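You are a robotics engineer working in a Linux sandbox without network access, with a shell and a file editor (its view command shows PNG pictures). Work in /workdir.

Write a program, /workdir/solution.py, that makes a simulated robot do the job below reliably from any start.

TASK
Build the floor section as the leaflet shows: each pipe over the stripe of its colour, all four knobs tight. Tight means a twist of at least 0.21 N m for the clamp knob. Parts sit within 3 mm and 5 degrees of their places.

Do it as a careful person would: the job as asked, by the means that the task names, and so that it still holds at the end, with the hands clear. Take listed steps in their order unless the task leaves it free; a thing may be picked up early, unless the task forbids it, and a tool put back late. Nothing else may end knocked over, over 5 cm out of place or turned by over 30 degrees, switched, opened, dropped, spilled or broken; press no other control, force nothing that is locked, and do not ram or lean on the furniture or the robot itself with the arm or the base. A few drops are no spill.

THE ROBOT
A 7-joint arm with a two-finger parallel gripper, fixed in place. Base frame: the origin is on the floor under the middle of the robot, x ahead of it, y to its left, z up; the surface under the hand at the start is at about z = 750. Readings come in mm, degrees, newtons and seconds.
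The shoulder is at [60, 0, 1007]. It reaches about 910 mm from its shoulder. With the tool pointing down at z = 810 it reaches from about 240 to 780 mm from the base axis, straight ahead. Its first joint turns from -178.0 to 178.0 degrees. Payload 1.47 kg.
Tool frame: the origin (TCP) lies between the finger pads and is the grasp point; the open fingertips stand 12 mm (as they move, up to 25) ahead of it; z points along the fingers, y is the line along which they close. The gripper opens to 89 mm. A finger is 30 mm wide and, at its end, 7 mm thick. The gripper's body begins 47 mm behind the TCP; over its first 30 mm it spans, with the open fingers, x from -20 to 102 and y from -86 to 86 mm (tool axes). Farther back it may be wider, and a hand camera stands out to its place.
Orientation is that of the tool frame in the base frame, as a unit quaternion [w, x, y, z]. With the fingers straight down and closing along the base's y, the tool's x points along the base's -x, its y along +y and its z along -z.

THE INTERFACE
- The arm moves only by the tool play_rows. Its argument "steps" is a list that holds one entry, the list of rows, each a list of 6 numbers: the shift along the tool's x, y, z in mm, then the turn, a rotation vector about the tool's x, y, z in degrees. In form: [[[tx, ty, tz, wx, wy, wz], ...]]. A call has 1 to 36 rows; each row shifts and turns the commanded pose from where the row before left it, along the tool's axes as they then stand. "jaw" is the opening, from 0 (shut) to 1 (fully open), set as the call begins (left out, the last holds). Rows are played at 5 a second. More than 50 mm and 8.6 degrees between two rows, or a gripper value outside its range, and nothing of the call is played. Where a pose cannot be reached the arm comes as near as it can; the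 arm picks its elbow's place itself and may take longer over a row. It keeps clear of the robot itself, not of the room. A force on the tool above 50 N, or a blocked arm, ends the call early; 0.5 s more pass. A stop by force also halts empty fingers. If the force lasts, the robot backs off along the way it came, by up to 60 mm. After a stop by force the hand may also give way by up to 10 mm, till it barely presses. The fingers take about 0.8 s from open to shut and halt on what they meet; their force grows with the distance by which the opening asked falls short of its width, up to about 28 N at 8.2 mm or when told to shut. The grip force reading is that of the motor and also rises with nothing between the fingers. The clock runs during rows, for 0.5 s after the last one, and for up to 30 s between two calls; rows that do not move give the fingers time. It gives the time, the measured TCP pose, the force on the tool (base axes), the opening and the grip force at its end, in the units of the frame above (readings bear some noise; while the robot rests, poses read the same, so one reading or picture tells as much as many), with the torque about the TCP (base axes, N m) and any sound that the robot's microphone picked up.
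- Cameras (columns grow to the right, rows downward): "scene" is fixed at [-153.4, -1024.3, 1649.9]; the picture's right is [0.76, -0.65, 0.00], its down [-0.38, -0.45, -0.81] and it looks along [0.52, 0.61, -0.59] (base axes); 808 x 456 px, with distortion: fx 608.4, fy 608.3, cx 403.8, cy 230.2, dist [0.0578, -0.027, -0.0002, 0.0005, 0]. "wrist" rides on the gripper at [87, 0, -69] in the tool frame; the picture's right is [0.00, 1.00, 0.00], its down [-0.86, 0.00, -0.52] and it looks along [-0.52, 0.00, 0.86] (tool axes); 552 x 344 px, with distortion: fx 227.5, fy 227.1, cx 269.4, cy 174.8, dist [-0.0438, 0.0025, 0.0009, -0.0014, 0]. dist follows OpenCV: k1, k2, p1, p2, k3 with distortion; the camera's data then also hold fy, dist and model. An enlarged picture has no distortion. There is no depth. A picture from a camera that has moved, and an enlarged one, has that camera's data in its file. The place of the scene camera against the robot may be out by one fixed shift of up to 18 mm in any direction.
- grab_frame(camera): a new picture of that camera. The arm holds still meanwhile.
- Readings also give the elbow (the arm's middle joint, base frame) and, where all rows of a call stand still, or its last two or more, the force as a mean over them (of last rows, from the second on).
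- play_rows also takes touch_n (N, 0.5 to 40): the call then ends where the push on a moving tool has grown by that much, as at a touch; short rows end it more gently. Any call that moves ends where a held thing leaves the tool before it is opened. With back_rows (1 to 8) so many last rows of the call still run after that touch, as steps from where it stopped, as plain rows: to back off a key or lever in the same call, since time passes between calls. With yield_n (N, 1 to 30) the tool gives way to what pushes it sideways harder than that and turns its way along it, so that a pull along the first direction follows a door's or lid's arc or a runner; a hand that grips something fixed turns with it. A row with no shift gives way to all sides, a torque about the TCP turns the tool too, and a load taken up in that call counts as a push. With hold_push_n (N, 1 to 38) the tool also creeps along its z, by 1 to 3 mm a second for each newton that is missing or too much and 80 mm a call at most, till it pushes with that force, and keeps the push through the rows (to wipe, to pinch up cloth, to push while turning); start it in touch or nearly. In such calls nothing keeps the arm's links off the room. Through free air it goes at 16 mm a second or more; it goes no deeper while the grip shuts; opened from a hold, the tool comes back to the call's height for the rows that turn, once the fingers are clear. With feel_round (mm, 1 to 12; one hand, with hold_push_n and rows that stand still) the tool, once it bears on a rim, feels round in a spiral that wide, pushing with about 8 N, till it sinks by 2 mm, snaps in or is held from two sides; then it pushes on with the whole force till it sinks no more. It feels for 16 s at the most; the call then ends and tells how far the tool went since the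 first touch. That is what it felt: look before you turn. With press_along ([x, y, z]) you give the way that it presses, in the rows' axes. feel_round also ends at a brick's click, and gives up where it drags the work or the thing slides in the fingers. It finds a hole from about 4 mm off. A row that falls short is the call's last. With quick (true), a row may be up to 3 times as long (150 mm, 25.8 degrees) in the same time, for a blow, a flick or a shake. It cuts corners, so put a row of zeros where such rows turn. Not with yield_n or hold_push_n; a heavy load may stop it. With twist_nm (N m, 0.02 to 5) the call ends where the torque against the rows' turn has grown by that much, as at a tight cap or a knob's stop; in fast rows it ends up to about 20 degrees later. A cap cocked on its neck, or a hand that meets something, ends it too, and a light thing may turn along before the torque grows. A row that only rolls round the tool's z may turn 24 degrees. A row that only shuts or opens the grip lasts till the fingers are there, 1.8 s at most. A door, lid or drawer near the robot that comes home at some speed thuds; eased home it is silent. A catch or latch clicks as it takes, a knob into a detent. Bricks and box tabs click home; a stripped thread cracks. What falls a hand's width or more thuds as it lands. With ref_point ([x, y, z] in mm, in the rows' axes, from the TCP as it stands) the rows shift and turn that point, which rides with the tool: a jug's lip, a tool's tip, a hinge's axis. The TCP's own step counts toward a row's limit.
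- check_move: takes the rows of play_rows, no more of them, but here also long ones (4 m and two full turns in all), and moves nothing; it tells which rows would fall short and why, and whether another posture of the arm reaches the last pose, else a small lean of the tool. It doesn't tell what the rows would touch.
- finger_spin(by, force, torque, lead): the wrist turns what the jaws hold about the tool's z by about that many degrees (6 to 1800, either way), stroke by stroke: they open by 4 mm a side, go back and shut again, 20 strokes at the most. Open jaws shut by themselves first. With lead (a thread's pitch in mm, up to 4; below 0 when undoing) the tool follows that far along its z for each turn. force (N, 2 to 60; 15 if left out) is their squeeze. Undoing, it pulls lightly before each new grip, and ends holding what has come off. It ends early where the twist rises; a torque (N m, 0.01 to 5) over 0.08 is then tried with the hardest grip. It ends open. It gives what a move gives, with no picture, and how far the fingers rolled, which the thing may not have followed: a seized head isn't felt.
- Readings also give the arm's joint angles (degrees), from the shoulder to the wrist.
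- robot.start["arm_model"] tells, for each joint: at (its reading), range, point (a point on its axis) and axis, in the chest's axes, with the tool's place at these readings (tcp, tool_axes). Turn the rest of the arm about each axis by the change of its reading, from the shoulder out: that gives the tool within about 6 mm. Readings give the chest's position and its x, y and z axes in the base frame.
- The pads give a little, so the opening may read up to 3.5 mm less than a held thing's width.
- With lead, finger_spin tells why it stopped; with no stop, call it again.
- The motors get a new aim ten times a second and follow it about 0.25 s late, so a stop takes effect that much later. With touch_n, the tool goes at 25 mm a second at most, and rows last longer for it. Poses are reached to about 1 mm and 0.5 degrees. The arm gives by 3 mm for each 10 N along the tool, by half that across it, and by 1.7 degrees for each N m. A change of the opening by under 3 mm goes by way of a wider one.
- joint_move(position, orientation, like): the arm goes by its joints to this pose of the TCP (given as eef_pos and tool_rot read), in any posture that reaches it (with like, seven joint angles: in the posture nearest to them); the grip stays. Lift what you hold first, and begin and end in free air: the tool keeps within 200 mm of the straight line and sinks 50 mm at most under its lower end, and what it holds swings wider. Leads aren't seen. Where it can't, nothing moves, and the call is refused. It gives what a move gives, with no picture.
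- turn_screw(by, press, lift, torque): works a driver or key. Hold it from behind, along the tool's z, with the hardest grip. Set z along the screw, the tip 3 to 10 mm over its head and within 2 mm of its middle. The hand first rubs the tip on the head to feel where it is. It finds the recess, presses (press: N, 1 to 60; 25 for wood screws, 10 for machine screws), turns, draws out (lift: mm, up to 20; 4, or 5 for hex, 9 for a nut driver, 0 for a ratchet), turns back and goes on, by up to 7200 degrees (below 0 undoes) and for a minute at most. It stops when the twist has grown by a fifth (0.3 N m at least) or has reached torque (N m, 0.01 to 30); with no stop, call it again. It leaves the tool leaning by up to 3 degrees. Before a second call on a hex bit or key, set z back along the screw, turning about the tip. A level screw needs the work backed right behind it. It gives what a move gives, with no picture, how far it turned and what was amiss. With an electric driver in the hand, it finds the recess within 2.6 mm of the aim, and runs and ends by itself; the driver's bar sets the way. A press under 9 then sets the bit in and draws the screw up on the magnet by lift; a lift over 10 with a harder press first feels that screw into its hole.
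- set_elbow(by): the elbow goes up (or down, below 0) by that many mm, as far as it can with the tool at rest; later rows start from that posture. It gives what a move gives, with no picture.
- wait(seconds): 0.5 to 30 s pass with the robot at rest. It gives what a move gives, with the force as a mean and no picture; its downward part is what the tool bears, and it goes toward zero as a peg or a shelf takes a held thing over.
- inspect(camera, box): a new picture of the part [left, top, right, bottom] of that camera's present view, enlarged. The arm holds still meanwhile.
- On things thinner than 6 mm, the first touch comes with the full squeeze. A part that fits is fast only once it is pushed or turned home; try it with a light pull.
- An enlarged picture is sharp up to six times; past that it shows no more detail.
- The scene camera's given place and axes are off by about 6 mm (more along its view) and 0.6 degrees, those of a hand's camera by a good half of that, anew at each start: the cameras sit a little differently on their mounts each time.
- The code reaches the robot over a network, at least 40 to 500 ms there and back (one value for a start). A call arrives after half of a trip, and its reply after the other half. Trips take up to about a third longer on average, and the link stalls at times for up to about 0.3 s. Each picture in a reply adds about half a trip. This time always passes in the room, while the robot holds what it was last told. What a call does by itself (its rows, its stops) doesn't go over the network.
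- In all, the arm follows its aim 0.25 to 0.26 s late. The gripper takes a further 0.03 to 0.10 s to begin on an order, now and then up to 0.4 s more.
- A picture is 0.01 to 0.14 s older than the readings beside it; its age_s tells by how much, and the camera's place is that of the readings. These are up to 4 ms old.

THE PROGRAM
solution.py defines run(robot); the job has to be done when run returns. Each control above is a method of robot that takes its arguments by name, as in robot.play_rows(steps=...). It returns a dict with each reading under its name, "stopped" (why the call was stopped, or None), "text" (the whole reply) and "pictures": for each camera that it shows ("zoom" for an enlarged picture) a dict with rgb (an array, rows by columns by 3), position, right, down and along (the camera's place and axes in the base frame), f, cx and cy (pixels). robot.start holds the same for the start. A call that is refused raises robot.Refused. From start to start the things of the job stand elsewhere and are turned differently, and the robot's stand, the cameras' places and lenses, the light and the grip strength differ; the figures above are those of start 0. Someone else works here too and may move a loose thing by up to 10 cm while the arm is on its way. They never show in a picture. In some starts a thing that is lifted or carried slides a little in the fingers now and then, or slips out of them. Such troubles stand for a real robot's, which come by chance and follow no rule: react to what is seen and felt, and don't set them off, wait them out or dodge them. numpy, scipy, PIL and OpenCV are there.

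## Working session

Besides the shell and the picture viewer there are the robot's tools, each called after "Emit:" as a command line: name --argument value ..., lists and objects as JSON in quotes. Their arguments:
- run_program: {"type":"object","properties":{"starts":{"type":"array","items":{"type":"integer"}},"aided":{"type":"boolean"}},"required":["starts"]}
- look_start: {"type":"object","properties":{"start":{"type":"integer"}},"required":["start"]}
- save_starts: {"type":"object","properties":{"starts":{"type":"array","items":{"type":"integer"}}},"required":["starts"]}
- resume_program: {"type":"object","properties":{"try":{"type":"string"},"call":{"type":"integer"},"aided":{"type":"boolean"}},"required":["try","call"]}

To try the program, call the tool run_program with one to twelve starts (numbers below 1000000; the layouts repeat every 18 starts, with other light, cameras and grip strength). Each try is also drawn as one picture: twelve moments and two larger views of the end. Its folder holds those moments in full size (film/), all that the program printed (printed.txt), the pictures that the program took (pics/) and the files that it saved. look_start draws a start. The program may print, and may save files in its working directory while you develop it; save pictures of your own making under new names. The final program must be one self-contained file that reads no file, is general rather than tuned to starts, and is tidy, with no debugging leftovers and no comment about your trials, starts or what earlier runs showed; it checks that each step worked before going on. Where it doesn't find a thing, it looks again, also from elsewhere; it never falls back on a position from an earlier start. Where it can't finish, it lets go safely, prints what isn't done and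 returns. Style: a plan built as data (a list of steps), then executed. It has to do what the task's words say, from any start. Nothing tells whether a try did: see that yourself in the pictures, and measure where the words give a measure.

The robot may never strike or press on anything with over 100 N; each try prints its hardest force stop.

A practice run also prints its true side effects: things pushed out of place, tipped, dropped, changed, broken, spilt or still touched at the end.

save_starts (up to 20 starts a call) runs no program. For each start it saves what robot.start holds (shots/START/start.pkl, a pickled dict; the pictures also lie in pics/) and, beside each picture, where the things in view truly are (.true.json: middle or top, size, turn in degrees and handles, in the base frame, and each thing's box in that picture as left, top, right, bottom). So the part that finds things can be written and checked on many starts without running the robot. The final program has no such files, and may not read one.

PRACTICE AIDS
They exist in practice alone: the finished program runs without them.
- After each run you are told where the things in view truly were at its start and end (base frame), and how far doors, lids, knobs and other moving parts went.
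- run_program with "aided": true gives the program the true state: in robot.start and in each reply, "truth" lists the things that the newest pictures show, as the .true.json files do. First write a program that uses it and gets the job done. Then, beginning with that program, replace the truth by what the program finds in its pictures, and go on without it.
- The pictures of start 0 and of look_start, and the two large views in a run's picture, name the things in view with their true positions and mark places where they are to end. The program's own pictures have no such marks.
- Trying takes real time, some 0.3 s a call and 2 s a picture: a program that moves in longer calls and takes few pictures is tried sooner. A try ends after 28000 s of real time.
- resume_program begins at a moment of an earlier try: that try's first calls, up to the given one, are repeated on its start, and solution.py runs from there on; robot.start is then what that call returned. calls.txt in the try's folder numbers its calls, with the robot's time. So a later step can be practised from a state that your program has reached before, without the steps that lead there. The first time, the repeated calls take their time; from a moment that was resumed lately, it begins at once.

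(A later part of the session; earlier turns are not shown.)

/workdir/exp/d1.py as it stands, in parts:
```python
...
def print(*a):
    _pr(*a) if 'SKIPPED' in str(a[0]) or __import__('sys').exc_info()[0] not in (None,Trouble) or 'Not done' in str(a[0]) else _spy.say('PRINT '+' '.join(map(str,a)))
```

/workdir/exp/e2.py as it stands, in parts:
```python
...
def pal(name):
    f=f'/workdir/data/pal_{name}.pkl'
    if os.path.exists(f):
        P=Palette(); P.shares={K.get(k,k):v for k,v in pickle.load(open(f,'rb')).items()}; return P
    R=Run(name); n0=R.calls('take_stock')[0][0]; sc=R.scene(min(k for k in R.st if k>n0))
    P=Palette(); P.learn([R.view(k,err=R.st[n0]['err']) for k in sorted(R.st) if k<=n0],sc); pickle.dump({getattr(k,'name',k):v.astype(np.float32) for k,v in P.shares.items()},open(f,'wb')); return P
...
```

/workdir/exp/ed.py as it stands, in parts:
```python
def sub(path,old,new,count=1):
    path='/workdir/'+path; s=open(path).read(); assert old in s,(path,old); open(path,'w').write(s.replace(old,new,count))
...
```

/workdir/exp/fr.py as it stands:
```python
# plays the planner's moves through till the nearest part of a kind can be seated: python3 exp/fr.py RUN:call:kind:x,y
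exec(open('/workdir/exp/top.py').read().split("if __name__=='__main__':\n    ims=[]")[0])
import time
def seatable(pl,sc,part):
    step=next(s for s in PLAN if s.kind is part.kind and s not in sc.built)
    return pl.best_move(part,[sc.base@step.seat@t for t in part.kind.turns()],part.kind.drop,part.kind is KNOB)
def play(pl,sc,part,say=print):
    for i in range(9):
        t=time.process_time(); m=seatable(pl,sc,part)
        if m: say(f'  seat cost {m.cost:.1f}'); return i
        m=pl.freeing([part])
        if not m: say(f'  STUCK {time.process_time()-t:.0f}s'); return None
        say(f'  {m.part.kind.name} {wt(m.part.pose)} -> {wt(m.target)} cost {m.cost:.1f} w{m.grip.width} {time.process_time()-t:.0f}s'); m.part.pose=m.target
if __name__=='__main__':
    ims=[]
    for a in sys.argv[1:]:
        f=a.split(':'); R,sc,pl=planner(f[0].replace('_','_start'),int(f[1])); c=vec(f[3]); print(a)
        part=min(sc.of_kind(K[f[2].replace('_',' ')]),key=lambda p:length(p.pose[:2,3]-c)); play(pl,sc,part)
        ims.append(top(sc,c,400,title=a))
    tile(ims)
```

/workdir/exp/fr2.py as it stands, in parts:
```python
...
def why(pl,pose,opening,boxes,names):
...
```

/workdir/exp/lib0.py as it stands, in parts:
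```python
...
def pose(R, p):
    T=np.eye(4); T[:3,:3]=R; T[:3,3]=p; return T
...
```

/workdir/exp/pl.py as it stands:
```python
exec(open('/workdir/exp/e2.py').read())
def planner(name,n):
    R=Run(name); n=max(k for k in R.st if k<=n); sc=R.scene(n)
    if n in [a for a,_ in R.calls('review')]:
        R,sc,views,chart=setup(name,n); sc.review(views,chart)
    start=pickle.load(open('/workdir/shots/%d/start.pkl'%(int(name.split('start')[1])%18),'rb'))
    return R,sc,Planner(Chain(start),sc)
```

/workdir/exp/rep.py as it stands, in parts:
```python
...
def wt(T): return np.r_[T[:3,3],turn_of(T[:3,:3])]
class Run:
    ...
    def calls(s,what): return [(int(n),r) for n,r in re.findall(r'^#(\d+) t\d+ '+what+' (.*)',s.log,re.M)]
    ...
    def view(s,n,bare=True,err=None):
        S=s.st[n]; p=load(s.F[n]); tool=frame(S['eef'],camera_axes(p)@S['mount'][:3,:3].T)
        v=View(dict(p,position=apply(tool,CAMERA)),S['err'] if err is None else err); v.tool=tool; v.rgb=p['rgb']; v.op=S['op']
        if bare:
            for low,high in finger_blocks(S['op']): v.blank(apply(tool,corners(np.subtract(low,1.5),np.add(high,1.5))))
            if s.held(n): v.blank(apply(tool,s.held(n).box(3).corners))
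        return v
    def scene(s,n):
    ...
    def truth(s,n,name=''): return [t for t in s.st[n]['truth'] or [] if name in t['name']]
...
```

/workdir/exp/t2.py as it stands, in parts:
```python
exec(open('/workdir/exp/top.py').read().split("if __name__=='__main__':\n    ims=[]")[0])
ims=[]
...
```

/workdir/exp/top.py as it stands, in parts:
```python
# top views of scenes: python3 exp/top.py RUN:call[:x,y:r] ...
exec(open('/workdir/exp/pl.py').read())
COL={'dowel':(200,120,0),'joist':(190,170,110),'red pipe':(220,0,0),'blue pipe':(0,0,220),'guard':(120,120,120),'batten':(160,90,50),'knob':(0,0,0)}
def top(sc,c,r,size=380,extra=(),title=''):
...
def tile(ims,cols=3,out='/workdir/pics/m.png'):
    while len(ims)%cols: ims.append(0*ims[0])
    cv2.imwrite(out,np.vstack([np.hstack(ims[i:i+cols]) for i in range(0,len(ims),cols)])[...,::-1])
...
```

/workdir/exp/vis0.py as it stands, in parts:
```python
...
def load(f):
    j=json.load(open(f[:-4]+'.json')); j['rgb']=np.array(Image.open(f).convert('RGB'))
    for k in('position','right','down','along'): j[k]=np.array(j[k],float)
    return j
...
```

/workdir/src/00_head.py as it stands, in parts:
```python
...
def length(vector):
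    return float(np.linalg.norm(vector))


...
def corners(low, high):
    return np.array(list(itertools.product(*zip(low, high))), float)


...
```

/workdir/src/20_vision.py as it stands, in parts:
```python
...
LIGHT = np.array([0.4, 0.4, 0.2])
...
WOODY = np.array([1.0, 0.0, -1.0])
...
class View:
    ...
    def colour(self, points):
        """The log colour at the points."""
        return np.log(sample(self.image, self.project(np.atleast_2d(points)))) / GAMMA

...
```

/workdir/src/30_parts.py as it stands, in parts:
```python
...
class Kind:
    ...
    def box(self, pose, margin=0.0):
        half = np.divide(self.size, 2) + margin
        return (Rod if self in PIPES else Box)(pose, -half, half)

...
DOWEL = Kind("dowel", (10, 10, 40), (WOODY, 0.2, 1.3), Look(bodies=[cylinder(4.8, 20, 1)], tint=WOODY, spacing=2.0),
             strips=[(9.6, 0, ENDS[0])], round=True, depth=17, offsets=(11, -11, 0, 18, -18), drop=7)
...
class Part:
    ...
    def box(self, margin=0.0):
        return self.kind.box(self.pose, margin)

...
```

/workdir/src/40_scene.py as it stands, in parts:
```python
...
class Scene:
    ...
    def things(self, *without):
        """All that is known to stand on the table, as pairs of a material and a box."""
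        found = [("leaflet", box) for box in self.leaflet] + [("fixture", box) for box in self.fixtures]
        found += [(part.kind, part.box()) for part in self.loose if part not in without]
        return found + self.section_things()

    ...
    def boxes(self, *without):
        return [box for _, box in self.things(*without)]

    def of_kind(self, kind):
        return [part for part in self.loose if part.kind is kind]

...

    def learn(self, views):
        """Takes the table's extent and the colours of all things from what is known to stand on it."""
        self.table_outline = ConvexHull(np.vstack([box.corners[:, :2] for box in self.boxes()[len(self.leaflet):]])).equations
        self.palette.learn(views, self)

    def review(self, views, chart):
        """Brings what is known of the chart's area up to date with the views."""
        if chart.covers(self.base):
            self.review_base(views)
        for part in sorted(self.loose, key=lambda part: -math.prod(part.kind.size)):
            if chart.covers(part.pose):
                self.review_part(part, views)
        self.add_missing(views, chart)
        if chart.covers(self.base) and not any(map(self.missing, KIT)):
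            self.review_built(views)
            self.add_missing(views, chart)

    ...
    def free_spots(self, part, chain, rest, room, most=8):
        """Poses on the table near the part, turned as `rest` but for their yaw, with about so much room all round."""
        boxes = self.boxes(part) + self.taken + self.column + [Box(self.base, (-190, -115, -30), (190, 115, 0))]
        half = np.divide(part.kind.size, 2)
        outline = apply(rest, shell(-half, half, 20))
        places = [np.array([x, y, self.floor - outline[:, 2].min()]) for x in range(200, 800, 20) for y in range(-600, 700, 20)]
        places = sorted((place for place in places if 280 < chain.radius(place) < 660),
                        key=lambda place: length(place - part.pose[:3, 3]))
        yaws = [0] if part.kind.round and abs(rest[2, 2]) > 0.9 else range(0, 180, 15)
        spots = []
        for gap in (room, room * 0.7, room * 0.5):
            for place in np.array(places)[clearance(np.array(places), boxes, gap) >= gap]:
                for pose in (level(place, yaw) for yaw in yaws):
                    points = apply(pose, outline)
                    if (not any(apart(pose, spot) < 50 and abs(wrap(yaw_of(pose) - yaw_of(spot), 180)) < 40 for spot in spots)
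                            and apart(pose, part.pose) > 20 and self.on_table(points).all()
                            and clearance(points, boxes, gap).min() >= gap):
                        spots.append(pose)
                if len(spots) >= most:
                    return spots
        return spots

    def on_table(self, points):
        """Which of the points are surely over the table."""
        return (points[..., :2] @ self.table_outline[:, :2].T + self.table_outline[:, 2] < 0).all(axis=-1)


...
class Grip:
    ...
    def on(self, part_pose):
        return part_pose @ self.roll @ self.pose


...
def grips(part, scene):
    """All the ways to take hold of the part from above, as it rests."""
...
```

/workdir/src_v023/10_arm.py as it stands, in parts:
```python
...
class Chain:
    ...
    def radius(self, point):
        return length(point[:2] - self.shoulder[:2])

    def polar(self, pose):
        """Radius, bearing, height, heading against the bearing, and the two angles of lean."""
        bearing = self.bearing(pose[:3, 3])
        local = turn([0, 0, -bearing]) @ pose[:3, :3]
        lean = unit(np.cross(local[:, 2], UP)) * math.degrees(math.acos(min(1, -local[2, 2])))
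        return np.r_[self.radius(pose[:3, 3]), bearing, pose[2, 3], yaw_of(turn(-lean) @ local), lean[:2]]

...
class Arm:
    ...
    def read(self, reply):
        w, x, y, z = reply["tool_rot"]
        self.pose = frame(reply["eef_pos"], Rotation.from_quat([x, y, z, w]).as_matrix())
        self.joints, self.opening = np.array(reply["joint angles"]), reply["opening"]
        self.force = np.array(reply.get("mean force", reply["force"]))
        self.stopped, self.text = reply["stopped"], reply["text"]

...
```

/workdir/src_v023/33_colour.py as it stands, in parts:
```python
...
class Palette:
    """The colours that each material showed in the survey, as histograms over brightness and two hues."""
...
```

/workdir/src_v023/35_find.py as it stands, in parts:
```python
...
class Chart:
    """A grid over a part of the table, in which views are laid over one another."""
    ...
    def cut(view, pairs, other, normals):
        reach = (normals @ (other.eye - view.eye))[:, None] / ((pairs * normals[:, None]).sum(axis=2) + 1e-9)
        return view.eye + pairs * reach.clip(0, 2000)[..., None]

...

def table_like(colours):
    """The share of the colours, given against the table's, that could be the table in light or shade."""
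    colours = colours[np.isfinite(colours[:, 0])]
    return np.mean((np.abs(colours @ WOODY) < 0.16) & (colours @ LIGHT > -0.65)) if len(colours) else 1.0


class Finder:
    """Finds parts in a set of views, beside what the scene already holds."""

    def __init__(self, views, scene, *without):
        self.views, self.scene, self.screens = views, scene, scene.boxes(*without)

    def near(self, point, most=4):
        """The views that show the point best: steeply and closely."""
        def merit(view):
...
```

View /workdir/pics/m.png

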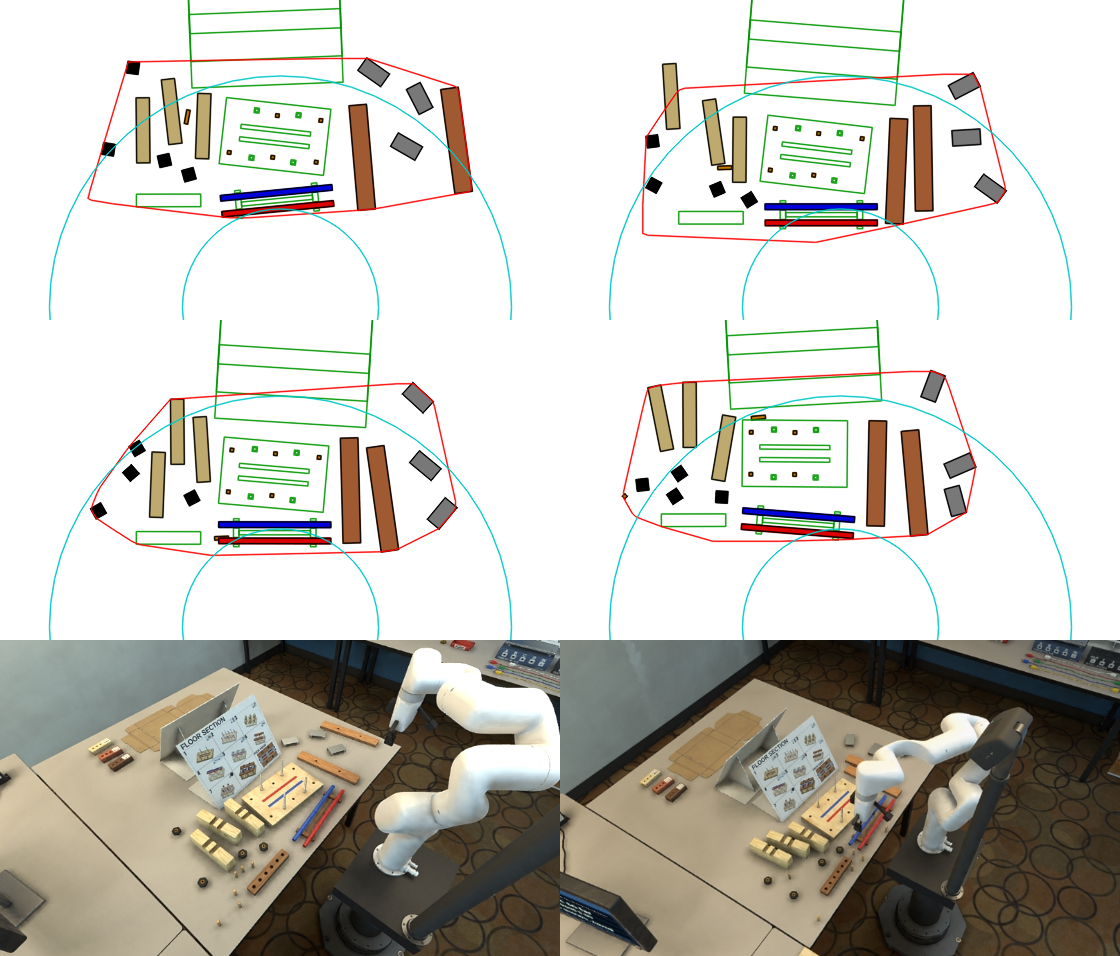

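```bash
cd /workdir; export OMP_NUM_THREADS=1; cat exp/e2.py; cat src/33_colour.py; cat exp/f3.py
```

```text
exec(open('/workdir/exp/rv.py').read().split("if __name__=='__main__':\n    ims")[0])
import os
@functools.cache
def pal(name):
    f=f'/workdir/data/pal_{name}.pkl'
    if os.path.exists(f):
        P=Palette(); P.shares={K.get(k,k):v for k,v in pickle.load(open(f,'rb')).items()}; return P
    R=Run(name); n0=R.calls('take_stock')[0][0]; sc=R.scene(min(k for k in R.st if k>n0))
    P=Palette(); P.learn([R.view(k,err=R.st[n0]['err']) for k in sorted(R.st) if k<=n0],sc); pickle.dump({getattr(k,'name',k):v.astype(np.float32) for k,v in P.shares.items()},open(f,'wb')); return P
def tilt(P): return math.degrees(math.acos(np.clip(P[2,2],-1,1)))
_setup=setup
def setup(name,n):
    out=_setup(name,n); out[1].palette=pal(name); return out
def right(kind,P,t):
    if not t: return False
    d=length(P[:3,3]-t[0]); dt=abs(tilt(P)-t[1])
    if kind in (DOWEL,BATTEN): dt=min(dt,abs(180-tilt(P)-t[1]))
    return d<(5 if kind is not DOWEL else 4) and (dt<14 or 'pipe' in kind.name)

# ----------------------------------------------------------------------------- telling things by their colours

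class Palette:
    """The colours that each material showed in the survey, as histograms over brightness and two hues."""
    SHAPE = (18, 96, 96)

    def __init__(self):
        self.shares = {}

    def learn(self, views, scene):
        things, samples, random = scene.things(), collections.defaultdict(list), np.random.default_rng(0)
        cells = np.array([(x, y, scene.floor) for x in range(100, 900, 8) for y in range(-750, 850, 8)])
        for view in views:
            for material, box in things:
                if view.shows(box.pose[:3, 3]):
                    points = apply(box.pose, random.uniform(-0.7, 0.7, (200, 3)) * box.half)
                    others = [other for _, other in things if other is not box]
                    samples[material].append(view.colour(points)[~hidden(view.eye, points, others)])
            bare = cells[np.isfinite(view.colour(cells)[:, 0])]
            bare = bare[~hidden(view.eye, bare, [Box(box.pose, -box.half - 3, box.half + 3) for _, box in things])]
            for material, chosen in (("table", scene.on_table(bare)), ("beyond", ~scene.on_table(bare))):
                samples[material] += [view.colour(bare[chosen])] if chosen.any() else []
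        for material, colours in samples.items():
            colours = np.concatenate(colours)
            bins = self.bins(colours[np.isfinite(colours[:, 0])])
            counts = np.bincount(bins, minlength=math.prod(self.SHAPE)).reshape(self.SHAPE) / max(len(bins), 1)
            self.shares[material] = (0.75 * gaussian_filter(counts, 1) + 0.25 * gaussian_filter(counts, (3, 1.6, 1.6))).ravel()

    def share(self, material, bins):
        return self.shares[material][bins] if material in self.shares else 0.0

    def bins(self, colours):
        colours = np.nan_to_num(colours)
        light, hues = colours.mean(axis=-1, keepdims=True) * 5.5 - 13.5, np.arcsinh(2 * np.diff(colours)) * 25 + 54
        return np.ravel_multi_index(np.moveaxis(np.concatenate([light, hues], axis=-1).astype(int), -1, 0), self.SHAPE, mode="clip")


class Evidence:
    """What the colours in the views say for (1) or against (-1) a part of one kind, beside the things that are known."""

    def __init__(self, views, scene, kind, *without):
        self.scene, self.kind, self.things = scene, kind, scene.things(*without)
        self.points, self.faces = kind.skin
        self.maps = {view: self.mapped(view) for view in views if kind in scene.palette.shares}

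    def mapped(self, view):
        """For every second pixel, its vote and how far its ray gets before it meets a known thing."""
        scene, share, colours = self.scene, self.scene.palette.share, np.log(view.image[::2, ::2]) / GAMMA
        bins, blank = scene.palette.bins(colours), np.isnan(colours[..., 0])
        spots = np.stack(np.meshgrid(*(2 * np.arange(count) for count in bins.shape[::-1])), axis=-1)
        rays, ground = view.rays(spots), view.ground(spots, scene.floor)
        depth = np.linalg.norm(ground - view.eye, axis=-1) * ~blank
        known, bare, telling = np.zeros(bins.shape), ~blank, ~blank
        for material, box in self.things:
            way, radius = box.pose[:3, 3] - view.eye, length(box.half) + 4
            near = rays @ way > (math.sqrt(way @ way - radius ** 2) if length(way) > radius else -math.inf)
            outer, inner = (box.entry(view.eye, rays[near], margin) for margin in (2, -2))
            known[near] = np.maximum(known[near], np.isfinite(outer) * share(material, bins[near]))
            depth[near] = np.minimum(depth[near], inner)
            bare[near] &= np.isinf(inner) | (material not in ("base", JOIST, BATTEN))
            telling[near] &= np.isinf(outer) | (material != "leaflet")
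        known = np.maximum(known, bare * np.maximum(share("table", bins), ~scene.on_table(ground) * share("beyond", bins)))
        odds = np.log((share(self.kind, bins) + 1e-5) / (known + 1e-4))
        votes = np.sign(odds) * np.clip((np.abs(odds) - 0.7) / 2, 0, 1) * telling
        return np.dstack([cv2.GaussianBlur(votes, (0, 0), 0.8), depth]).astype(np.float32)

    def votes(self, view, points):
        """The votes on the points, and which of them the view shows."""
        found = sample(self.maps[view], view.project(points) / 2)
        seen = np.linalg.norm(points - view.eye, axis=-1) < found[..., 1] + 2
        return np.where(seen, found[..., 0], 0), seen

    def cover(self, views, rotations, places):
        """For each pose, the sum of the votes over the part's silhouettes, and their area."""
        points, total, area = (self.points @ rotations.transpose(0, 2, 1) + places[:, None]).astype(np.float32), 0, 0
        for view in views:
            weights = np.abs((unit(view.eye - places)[:, None] @ rotations)[:, 0] @ self.faces.T)
            votes, seen = self.votes(view, points)
            total, area = total + (weights * votes).sum(axis=1), area + (weights * seen).sum(axis=1)
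        return total, area

    def fill(self, views, pose):
        """The mean vote on the part at that pose; it counts for less where little of it is seen."""
        if not self.maps:
            return 0.2
        if self.kind is GUARD and abs(pose[2, 0]) > 0.98:  # on end, it mirrors what stands round it
            return 0.01
        total, area = self.cover(views, pose[None, :3, :3], pose[None, :3, 3])
        return float(np.sum(total) / (np.sum(area) + 0.1 * np.linalg.norm(self.faces, axis=1).sum()))

    def patches(self, chart, most):
        """Clouds of points in space on which the views agree, the clearest first."""
        _, width, size = sorted(self.kind.size)
        step = 4 if size < 100 else 6
        lines = [np.arange(a, b, step) for a, b in zip([*chart.low, self.scene.floor + 3], [*chart.high, self.scene.floor + 135])]
        grid, total, count = np.stack(np.meshgrid(*lines), axis=-1).astype(np.float32), 0, 0
        for view in self.maps:
            votes, seen = self.votes(view, grid)
            total, count = total + votes, count + seen
        volume = np.maximum(total / (count + 1.5), 0) ** 2
        smooth, random = gaussian_filter(volume, width / 3 / step), np.random.default_rng(0)
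        for _ in range(most):
            peak = np.unravel_index(smooth.argmax(), smooth.shape)
            if smooth[peak] < 0.01:
                return
            distance = np.linalg.norm((grid - grid[peak]) * [1, 1, 0.6], axis=-1)
            weights = volume[distance < 0.4 * size + 5] ** 2
            yield random.choice(grid[distance < 0.4 * size + 5], 3000, p=weights / weights.sum()).astype(float)
            smooth[distance < 0.6 * size + 10] = 0

    def climb(self, views, cloud):
        """The poses that cover the most votes: many are tried through the cloud, and the best are improved step by step."""
        random, count, size = np.random.default_rng(0), len(cloud), np.array(self.kind.size)
        rests = np.array([rest[:3, :3] for rest in RESTS[:6 if size.max() < 200 else 4]])
        leans = random.normal(0, 22, (count, 3)) * [1, 1, 0] * (random.random((count, 1)) < 0.5)
        rotations = turns(leans) @ turns(random.uniform(0, 360, (count, 1)) * UP) @ random.choice(rests, count)
        places = cloud - (rotations @ random.choice(0.7 * self.points, count)[..., None])[..., 0]
        rotations, places = rotations[:, None], places[:, None]
        degrees = np.degrees(3 / np.sqrt(size @ size - size ** 2))  # that move its outside by about 1 mm
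        for stride, kept in zip(np.geomspace(6 + size.max() / 30, 0.6, 25), np.geomspace(60, 8, 25).astype(int)):
            places[..., 2] -= np.minimum((rotations[..., 2, :] @ self.points.T).min(axis=-1) + places[..., 2] - self.scene.floor, 0)
            scores = self.cover(views, rotations.reshape(-1, 3, 3), places.reshape(-1, 3))[0].reshape(places.shape[:2])
            lines = np.argsort(-scores.max(axis=1))[:kept]
            rotations, places = (values[lines, scores.argmax(axis=1)[lines]][:, None] for values in (rotations, places))
            steps = random.normal(0, stride, (kept, 720 // kept, 6)) * (random.random((kept, 720 // kept, 6)) < 0.45)
            steps[:, 0] = 0
            rotations, places = rotations @ turns(steps[..., 3:] * degrees), places + (rotations @ steps[..., :3, None])[..., 0]
        return list(map(frame, places[:, 0], rotations[:, 0]))
exec(open('/workdir/exp/rep.py').read().split("if __name__")[0])
import time
from multiprocessing import Pool
def job(name):
    R=Run(name); end=R.calls('calibrate_camera')[1][0]; ns=[n for n in sorted(R.st) if n<=end]; nxt=[n for n in sorted(R.st) if n>end][0]
    sc=R.scene(nxt); old=sc.loose; sc.loose=[]; sc.fixtures=[]; err=R.st[nxt]['err']
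    views=[R.view(n,err=err) for n in ns if n!=ns[1]]; out=name[-2:]
    chart=Chart(views,(150,sc.base[1,3]-660),(880,sc.base[1,3]+680),sc.leaflet)
    for kind in KIT:
        if kind is JOIST:
            for fx in FIXTURES:
                F=Finder(views,sc); sc.fixtures+=F.fixture(*fx,Chart(views,chart.low,chart.high,sc.boxes())); out+=f' FX {F.fit.support:.2f} n{F.fit.count} {wt(F.fit.pose)[[0,1,5]]}'
        t0=time.process_time(); sc.add_missing(views,chart,[kind]); parts=sc.of_kind(kind); out+=f'\n  {kind.name} {time.process_time()-t0:.0f}s:'
        for p in parts:
            d=min([length(p.pose[:3,3]-o.pose[:3,3]) for o in old if o.kind is kind]+[99]); tilt=math.degrees(math.acos(np.clip(p.pose[2,2],-1,1)))
            out+=f' {p.fit.support:.2f}'+(f'/t{tilt:.0f}' if tilt>1 else '')+(f'(d{d:.0f} {p.pose[:3,3].round().astype(int)})' if d>1.5 else '')
        miss=[o.pose[:3,3].round().astype(int) for o in old if o.kind is kind and min([length(p.pose[:3,3]-o.pose[:3,3]) for p in parts]+[99])>5]
        if miss: out+=f' MISS {miss}'
    t0=time.process_time(); sc.loose=[p for p in sc.loose if p.sure]; sc.learn(views); b=list(sc.loose); sc.add_missing(views,chart)
    out+=f' SECOND {time.process_time()-t0:.0f}s '+' '.join(f'{p.kind.name} {p.pose[:3,3]} {p.fit.support:.2f}/{p.fit.fill:.2f}' for p in sc.loose if p not in b)
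    pickle.dump(([(p.kind.name,p.pose) for p in sc.loose],[(b.pose,b.half) for b in sc.fixtures]),open(f'/workdir/exp/sv_{name}.pkl','wb'))
    return out.replace('\n ',';')
if __name__=='__main__':
    names=[k if '_' in str(k) else f'019_start{k}' for k in sys.argv[1:] or (19,21,22,23,24,26,28,30,34)]
    for r in Pool(2).imap(job,names): print(r)
```

```bash
cd /workdir; export OMP_NUM_THREADS=1; cat > exp/t3.py <<'EOF'
exec(open('/workdir/exp/top.py').read().split("if __name__=='__main__':\n    ims=[]")[0])
ims=[]
for a in sys.argv[1:]:
    R=Run(a.replace('_','_start')); n0=R.calls('take_stock')[0][0]; sc=R.scene(min(k for k in R.st if k>n0)); views=[R.view(k,err=R.st[n0]['err']) for k in sorted(R.st) if k<=n0]
    cells=Chart(views,(0,-900),(1000,900),step=10).cells(sc.floor)
    col=np.array([v.colour(cells) for v in views]); inner=sc.on_table(cells)
    ref=np.nanmedian(col[:,inner].reshape(-1,3),axis=0); d=col-ref
    like=(np.abs(d@WOODY)<.16)&(np.abs(d@LIGHT)<.5); seen=np.isfinite(d[...,0])
    mask=like.sum(0)>.7*seen.sum(0); er=cv2.erode(mask.astype(np.uint8),np.ones((5,5)),borderValue=0)>0
    img=np.nan_to_num(np.exp(np.nanmedian(col,axis=0))-12).clip(0,255).astype(np.uint8); img[er]=img[er]*[.6,1,.6]
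    img=cv2.resize(img.transpose(1,0,2)[::-1,::-1],None,fx=2,fy=2,interpolation=cv2.INTER_NEAREST); cv2.putText(img,a,(2,12),0,.45,(255,0,0),1)
    h=cv2.convexHull(np.argwhere(er).astype(np.int32)); cv2.polylines(img,[(np.array([179,99])-h[:,0])*2+1],True,(255,0,0),1); ims.append(img)
tile(ims,3)
EOF
python3 -W ignore exp/t3.py 023_19 023_20 023_22 023_23 023_24 023_26 023_27 023_28 023_30 023_32 023_34 023_35 && echo ok
```

```text
ok
```

View /workdir/pics/m.png

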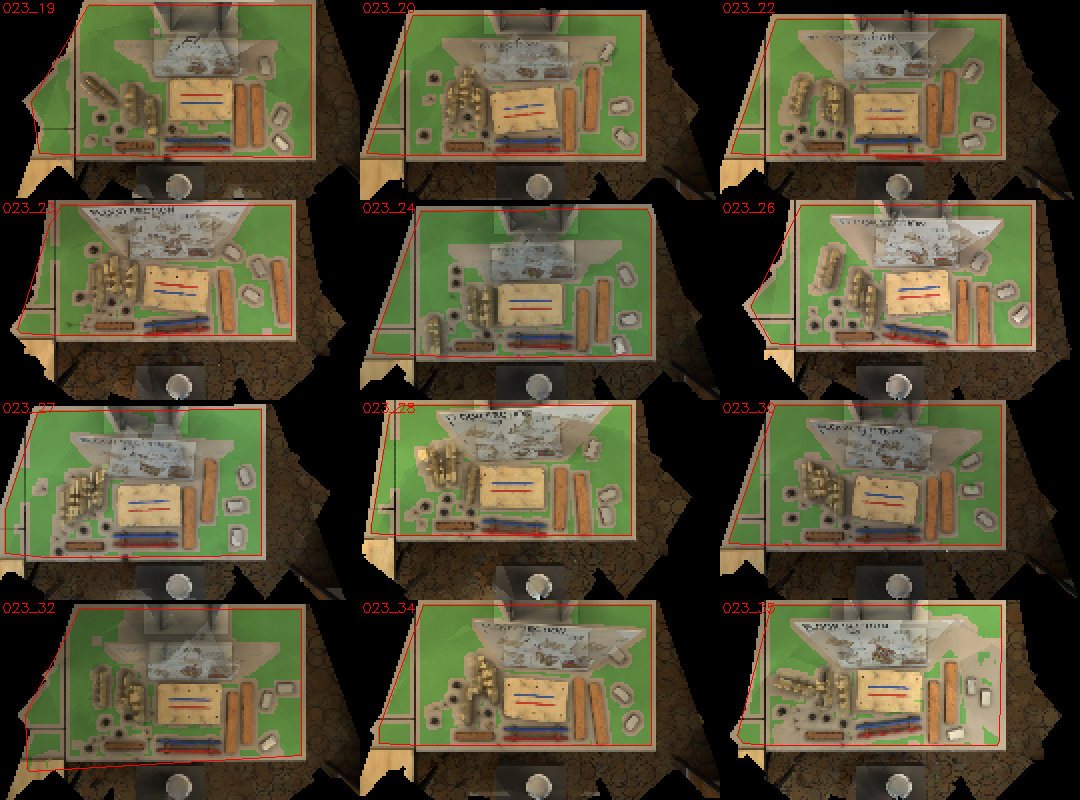

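```bash
cd /workdir; export OMP_NUM_THREADS=1; python3 - <<'EOF'
exec(open('/workdir/exp/ed.py').read())
cut('src/40_scene.py','    def learn(self, views):','    def review(self','''    def learn(self, views):
        """Takes the table's extent and the colours of all things from what is known to stand on it."""
        stands = np.vstack([box.corners[:, :2] for box in self.boxes()[len(self.leaflet):]])
        self.table_outline = ConvexHull(stands).equations
        cells = Chart(views, (150, -900), (950, 900), step=10).cells(self.floor)
        colours, sure = np.array([view.colour(cells) for view in views]), self.on_table(cells)
        colours -= np.nanmedian(colours[:, sure], axis=(0, 1))
        alike = table_like(colours).sum(axis=0) > 0.7 * np.isfinite(colours[..., 0]).sum(axis=0)
        areas = cv2.connectedComponents(cv2.erode(alike.astype(np.uint8), np.ones((5, 5)), borderValue=0) | sure)[1]
        self.table_outline = ConvexHull(np.vstack([stands, cells[areas == areas[sure][0], :2]])).equations
        self.palette.learn(views, self)

''')
cut('src/35_find.py','def table_like(colours):','class Finder:','''def table_like(colours):
    """Which of the colours, given against the table's, could be the table in light or shade."""
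    return (np.abs(colours @ WOODY) < 0.16) & (colours @ LIGHT > -0.65)


''')
sub('src/40_scene.py','if 280 < chain.radius(place) < 660','if 280 < chain.radius(place) < 690')
sub('src/40_scene.py','for y in range(-600, 700, 20)]','for y in range(-700, 700, 20)]')
sub('exp/e2.py','''    f=f'/workdir/data/pal_{name}.pkl'
    if os.path.exists(f):
        P=Palette(); P.shares={K.get(k,k):v for k,v in pickle.load(open(f,'rb')).items()}; return P''','''    f=f'/workdir/data/pal2_{name}.pkl'
    if os.path.exists(f):
        P=Palette(); P.outline,sh=pickle.load(open(f,'rb')); P.shares={K.get(k,k):v for k,v in sh.items()}; return P''')
sub('exp/e2.py','''    P=Palette(); P.learn([R.view(k,err=R.st[n0]['err']) for k in sorted(R.st) if k<=n0],sc); pickle.dump({getattr(k,'name',k):v.astype(np.float32) for k,v in P.shares.items()},open(f,'wb')); return P''',
'''    sc.learn([R.view(k,err=R.st[n0]['err']) for k in sorted(R.st) if k<=n0]); P=sc.palette; P.outline=sc.table_outline
    pickle.dump((P.outline,{getattr(k,'name',k):v.astype(np.float32) for k,v in P.shares.items()}),open(f,'wb')); return P''')
sub('exp/e2.py','out[1].palette=pal(name); return out','out[1].palette=pal(name); out[1].table_outline=pal(name).outline; return out')
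sub('exp/pl.py',"    start=pickle","    sc.table_outline=pal(name).outline\n    start=pickle")
EOF
rm -f data/pal_*.pkl; grep -n "table_like" src/*.py; grep -n "not bare" -B4 runs/023_start26/log.txt runs/023_start32/log.txt | cut -c1-220; python3 exp/fr.py 023_23:206:dowel:603,266 023_28:182:dowel:658,234 023_30:212:dowel:458,330 023_32:217:dowel:487,232 023_34:247:dowel:314,168 2>&1 | tail -60
```

```text
src/35_find.py:126:def table_like(colours):
src/40_scene.py:87:        alike = table_like(colours).sum(axis=0) > 0.7 * np.isfinite(colours[..., 0]).sum(axis=0)
src/60_build.py:107:            if len(patch) and table_like(view.colour(patch) - view.brightness() - self.scene.table_colour) > 0.97:
runs/023_start26/log.txt-244-#276 t579 track_base True [531.41, -92.7, -85.28]
runs/023_start26/log.txt-245-#276 t579 seat_fit dowel 4 views 1 sup 0.76 n 17 d [-0.4 -0.5  0. ]
runs/023_start26/log.txt-246-#276 t579 PRINT fit dowel 4: done
runs/023_start26/log.txt-247-   #277 t585 play_rows 15 {} [578.3, 258.1, 976.7] F[0.3, 0.2, -0.9] op16.6 g0.2 
runs/023_start26/log.txt:248:#278 t585 PRINT fit dowel 5: the spot chosen for a new grip is not bare
--
runs/023_start32/log.txt-210-   #213 t389 play_rows 12 {} [473.4, 239.2, 904.5] F[0.1, -0.7, -0.5] op0.0 g23.3 
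runs/023_start32/log.txt-211-   #215 t392 play_rows 14 {} [493.2, 245.8, 903.9] F[-0.9, 0.2, -0.2] op0.0 g22.8 
runs/023_start32/log.txt-212-#216 t392 review 5 views at [487.2 232.3] r165 15s GONE [('joist', [465.0, 187.0, 782.0])] UNBUILT [] NEW joist [464.8 187.1 781.6] y-179 t0 0.79 TRUE-est [ 0.2 -0.1 -0.6] tilt 0 | dowel [487
runs/023_start32/log.txt-213-   #217 t415 play_rows 24 {} [497.7, 256.6, 975.4] F[-0.1, -0.1, -0.1] op0.0 g22.7 
runs/023_start32/log.txt:214:#218 t415 PRINT fit dowel 6: the spot chosen for a new grip is not bare
023_23:206:dowel:603,266
  joist [618.5 311.  781.7   0.    0.    6.6] -> [ 400.  -380.   781.7    0.     0.   -45. ] cost 0.0 w38 2s
  dowel [603.  266.6 755.   64.1 -76.9 -76.9] -> [360.  520.  755.2  71.4 -65.9 -65.9] cost 1.3 w40 1s
  seat cost 9.8
023_28:182:dowel:658,234
  STUCK 0s
023_30:212:dowel:458,330
  joist [509.4 288.4 781.7  -0.    0.   -0.5] -> [340.  600.  781.7   0.    0.   60. ] cost 0.1 w38 1s
  dowel [ 457.9  330.7  755.     2.4 -126.2 -126.2] -> [ 280.  -320.   755.2   50.9   92.2   92.2] cost 6.0 w40 3s
  seat cost 9.3
023_32:217:dowel:487,232
  joist [533.4 253.  781.6   0.    0.  176.6] -> [700.  240.  781.6   0.    0.  180. ] cost 0.2 w38 1s
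  dowel [487.1 232.3 754.9  67.6 -71.8 -71.8] -> [520.  500.  755.1  67.6 -71.8 -71.8] cost 1.4 w40 1s
  seat cost 9.7
023_34:247:dowel:314,168
  red pipe [306.   16.5 766.4   0.    0.  -90.1] -> [ 440. -540.  758.    0.    0.    0.] cost 0.7 w16 1s
  seat cost 10.7
```

```bash
cd /workdir; export OMP_NUM_THREADS=1; python3 exp/rep.py 023_start26 2 1 278 && cp pics/m.png pics/a.png && python3 exp/rep.py 023_start32 2 1 218 && python3 - <<'EOF'
import cv2,numpy as np
a=cv2.imread('/workdir/pics/a.png'); b=cv2.imread('/workdir/pics/m.png'); cv2.imwrite('/workdir/pics/m.png',np.hstack([a[:,:552],b[:,:552]]))
EOF
cat > exp/q.py <<'EOF'
exec(open('/workdir/exp/fr2.py').read().split("for a in sys.argv[1:]:\n    f=a.split(':'); R,sc,pl=planner")[0])
R,sc,pl=planner('023_start28',182); part=min(sc.of_kind(DOWEL),key=lambda p:length(p.pose[:2,3]-[658,234]))
print(pl.chain.limits, [wt(b.pose) for b in sc.leaflet], R.truth(182,'leaflet'), R.truth(30,'leaflet'))
sc.loose=[part]; th=sc.things(part); names=[str(getattr(m,'name',m)) for m,_ in th]
for g in grips(part,sc):
    P=g.on(part.pose); w=why(pl,P,g.opening,[b for _,b in th],names)
    if g.width==40 and g.opening==47 and w!='tips base': print(pl.chain.polar(P),P[:3,3],w)
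EOF
python3 exp/q.py | head -70
```

```text
Traceback (most recent call last):
  File "/workdir/exp/q.py", line 3, in <module>
    print(pl.chain.limits, [wt(b.pose) for b in sc.leaflet], R.truth(182,'leaflet'), R.truth(30,'leaflet'))
                                                                                     ~~~~~~~^^^^^^^^^^^^^^
  File "<string>", line 33, in truth
KeyError: 30
```

View /workdir/pics/m.png

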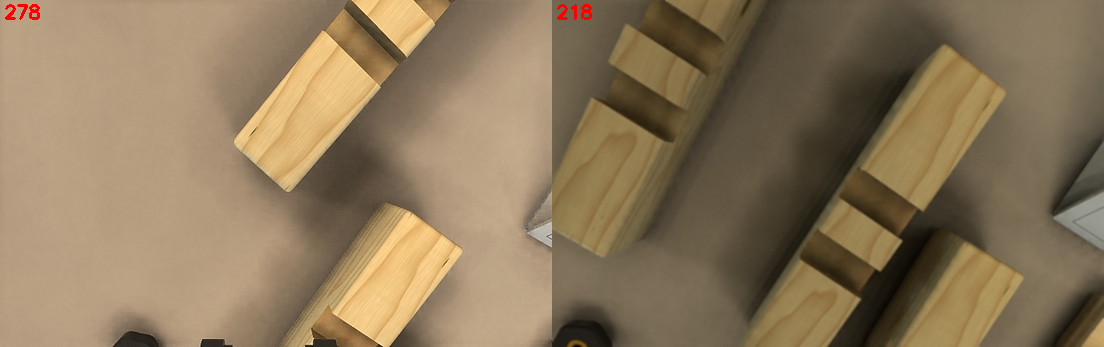

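```bash
cd /workdir; export OMP_NUM_THREADS=1; sed -i "s/, R.truth(30,'leaflet')//" exp/q.py; python3 exp/q.py | head -70
```

```text
[[-172.  172.]
 [-113.  115.]
 [-172.  172.]
 [   0.  178.]
 [-172.  172.]
 [ -92.  175.]
 [-172.  172.]] [array([799.1, 103.9, 869. ,  -0.8,  30. ,   3.1]), array([934. , 111.3, 810. ,   0. ,   0. ,   3.2]), array([974. , 113.6, 882.5,   0. ,   0. ,   3.2])] []
[642.9  21.4 774.9 -16.1  -0.    0. ] [658.4 234.5 774.9] body leaflet
[651.6  21.2 774.9 -15.9  -0.    0. ] [667.4 235.3 774.9] body leaflet
[634.3  21.6 774.9 -16.4  -0.    0. ] [649.5 233.7 774.9] body leaflet
[655.4  21.1 774.9 -15.8  -0.    0. ] [671.4 235.7 774.9] tips leaflet
[630.4  21.7 774.9 -16.5  -0.    0. ] [645.5 233.3 774.9] body leaflet
[641.4  21.4 776.3 -16.2  -2.8  -9.6] [656.9 234.4 776.3] body leaflet
[650.1  21.2 776.3 -16.   -2.7  -9.6] [665.9 235.2 776.3] body leaflet
[632.8  21.7 776.3 -16.4  -2.8  -9.6] [647.9 233.6 776.3] body leaflet
[653.9  21.1 776.3 -15.9  -2.7  -9.6] [669.8 235.6 776.3] body leaflet
[629.   21.8 776.3 -16.5  -2.8  -9.6] [644.  233.2 776.3] body leaflet
[644.4  21.4 776.3 -16.1   2.8   9.6] [660.  234.7 776.3] body leaflet
[653.   21.2 776.3 -15.9   2.7   9.6] [668.9 235.5 776.3] body leaflet
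[635.7  21.6 776.3 -16.3   2.8   9.6] [651.  233.8 776.3] body leaflet
[656.9  21.1 776.3 -15.8   2.7   9.6] [672.9 235.9 776.3] body leaflet
[631.9  21.7 776.3 -16.4   2.8   9.6] [647.  233.5 776.3] body leaflet
[652.5  21.2 776.9 -15.9  -5.5 -19.2] [668.4 235.4 776.9] body leaflet
[645.8  21.3 776.9 -16.1   5.5  19.2] [661.5 234.8 776.9] body leaflet
[654.5  21.1 776.9 -15.9   5.5  19.2] [670.4 235.6 776.9] body leaflet
[637.2  21.6 776.9 -16.3   5.6  19.2] [652.5 234.  776.9] body leaflet
[658.3  21.  776.9 -15.8   5.4  19.2] [674.4 236.  776.9] body leaflet
[633.3  21.7 776.9 -16.4   5.6  19.2] [648.5 233.6 776.9] body leaflet
[647.2  21.3 776.7 -16.    8.3  28.8] [662.9 234.9 776.7] body leaflet
[655.8  21.1 776.7 -15.8   8.2  28.9] [671.8 235.8 776.7] body leaflet
[638.5  21.5 776.7 -16.3   8.4  28.8] [653.9 234.1 776.7] body leaflet
[659.7  21.  776.7 -15.7   8.1  28.9] [675.8 236.1 776.7] body leaflet
[634.7  21.6 776.7 -16.4   8.4  28.8] [649.9 233.7 776.7] body leaflet
[655.4  21.1 774.9 164.2  -0.    0. ] [671.4 235.7 774.9] tips leaflet
[653.   21.2 776.3 164.1   2.7   9.6] [668.9 235.5 776.3] body leaflet
[656.9  21.1 776.3 164.2   2.7   9.6] [672.9 235.9 776.3] body leaflet
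[653.9  21.1 776.3 164.1  -2.7  -9.6] [669.8 235.6 776.3] body stud
[645.8  21.3 776.9 163.9   5.5  19.2] [661.5 234.8 776.9] body leaflet
[637.2  21.6 776.9 163.7   5.6  19.2] [652.5 234.  776.9] body leaflet
[654.5  21.1 776.9 164.1   5.5  19.2] [670.4 235.6 776.9] body leaflet
[633.3  21.7 776.9 163.6   5.6  19.2] [648.5 233.6 776.9] body leaflet
[658.3  21.  776.9 164.2   5.4  19.2] [674.4 236.  776.9] body leaflet
[647.2  21.3 776.7 164.    8.3  28.8] [662.9 234.9 776.7] body leaflet
[638.5  21.5 776.7 163.7   8.4  28.8] [653.9 234.1 776.7] body leaflet
[655.8  21.1 776.7 164.2   8.2  28.9] [671.8 235.8 776.7] body leaflet
[634.7  21.6 776.7 163.6   8.4  28.8] [649.9 233.7 776.7] body leaflet
[659.7  21.  776.7 164.3   8.1  28.9] [675.8 236.1 776.7] body leaflet
[648.4  21.3 776.3 164.   11.   38.4] [664.1 235.  776.3] body leaflet
[639.7  21.5 776.3 163.8  11.2  38.4] [655.2 234.2 776.3] body leaflet
[657.   21.1 776.3 164.2  10.9  38.5] [673.1 235.9 776.3] body leaflet
[635.9  21.6 776.3 163.7  11.2  38.4] [651.2 233.9 776.3] body leaflet
[660.9  21.  776.3 164.3  10.8  38.5] [677.1 236.2 776.3] body leaflet
[649.4  21.2 775.7 164.   13.8  48.1] [665.2 235.1 775.7] body leaflet
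[640.8  21.5 775.7 163.8  13.9  48. ] [656.2 234.3 775.7] body leaflet
[658.1  21.  775.7 164.2  13.6  48.1] [674.2 236.  775.7] body leaflet
[637.   21.6 775.7 163.7  14.   48. ] [652.3 234.  775.7] body leaflet
[661.9  20.9 775.7 164.3  13.5  48.1] [678.2 236.3 775.7] tips leaflet
[650.3  21.2 774.2 164.   16.5  57.7] [666.1 235.2 774.2] body leaflet
[641.6  21.4 774.2 163.8  16.7  57.6] [657.1 234.4 774.2] body leaflet
[659.   21.  774.2 164.3  16.3  57.8] [675.1 236.1 774.2] tips leaflet
[637.8  21.5 774.2 163.7  16.8  57.6] [653.1 234.  774.2] body leaflet
[662.8  20.9 774.2 164.4  16.2  57.8] [679.  236.4 774.2] tips leaflet
```

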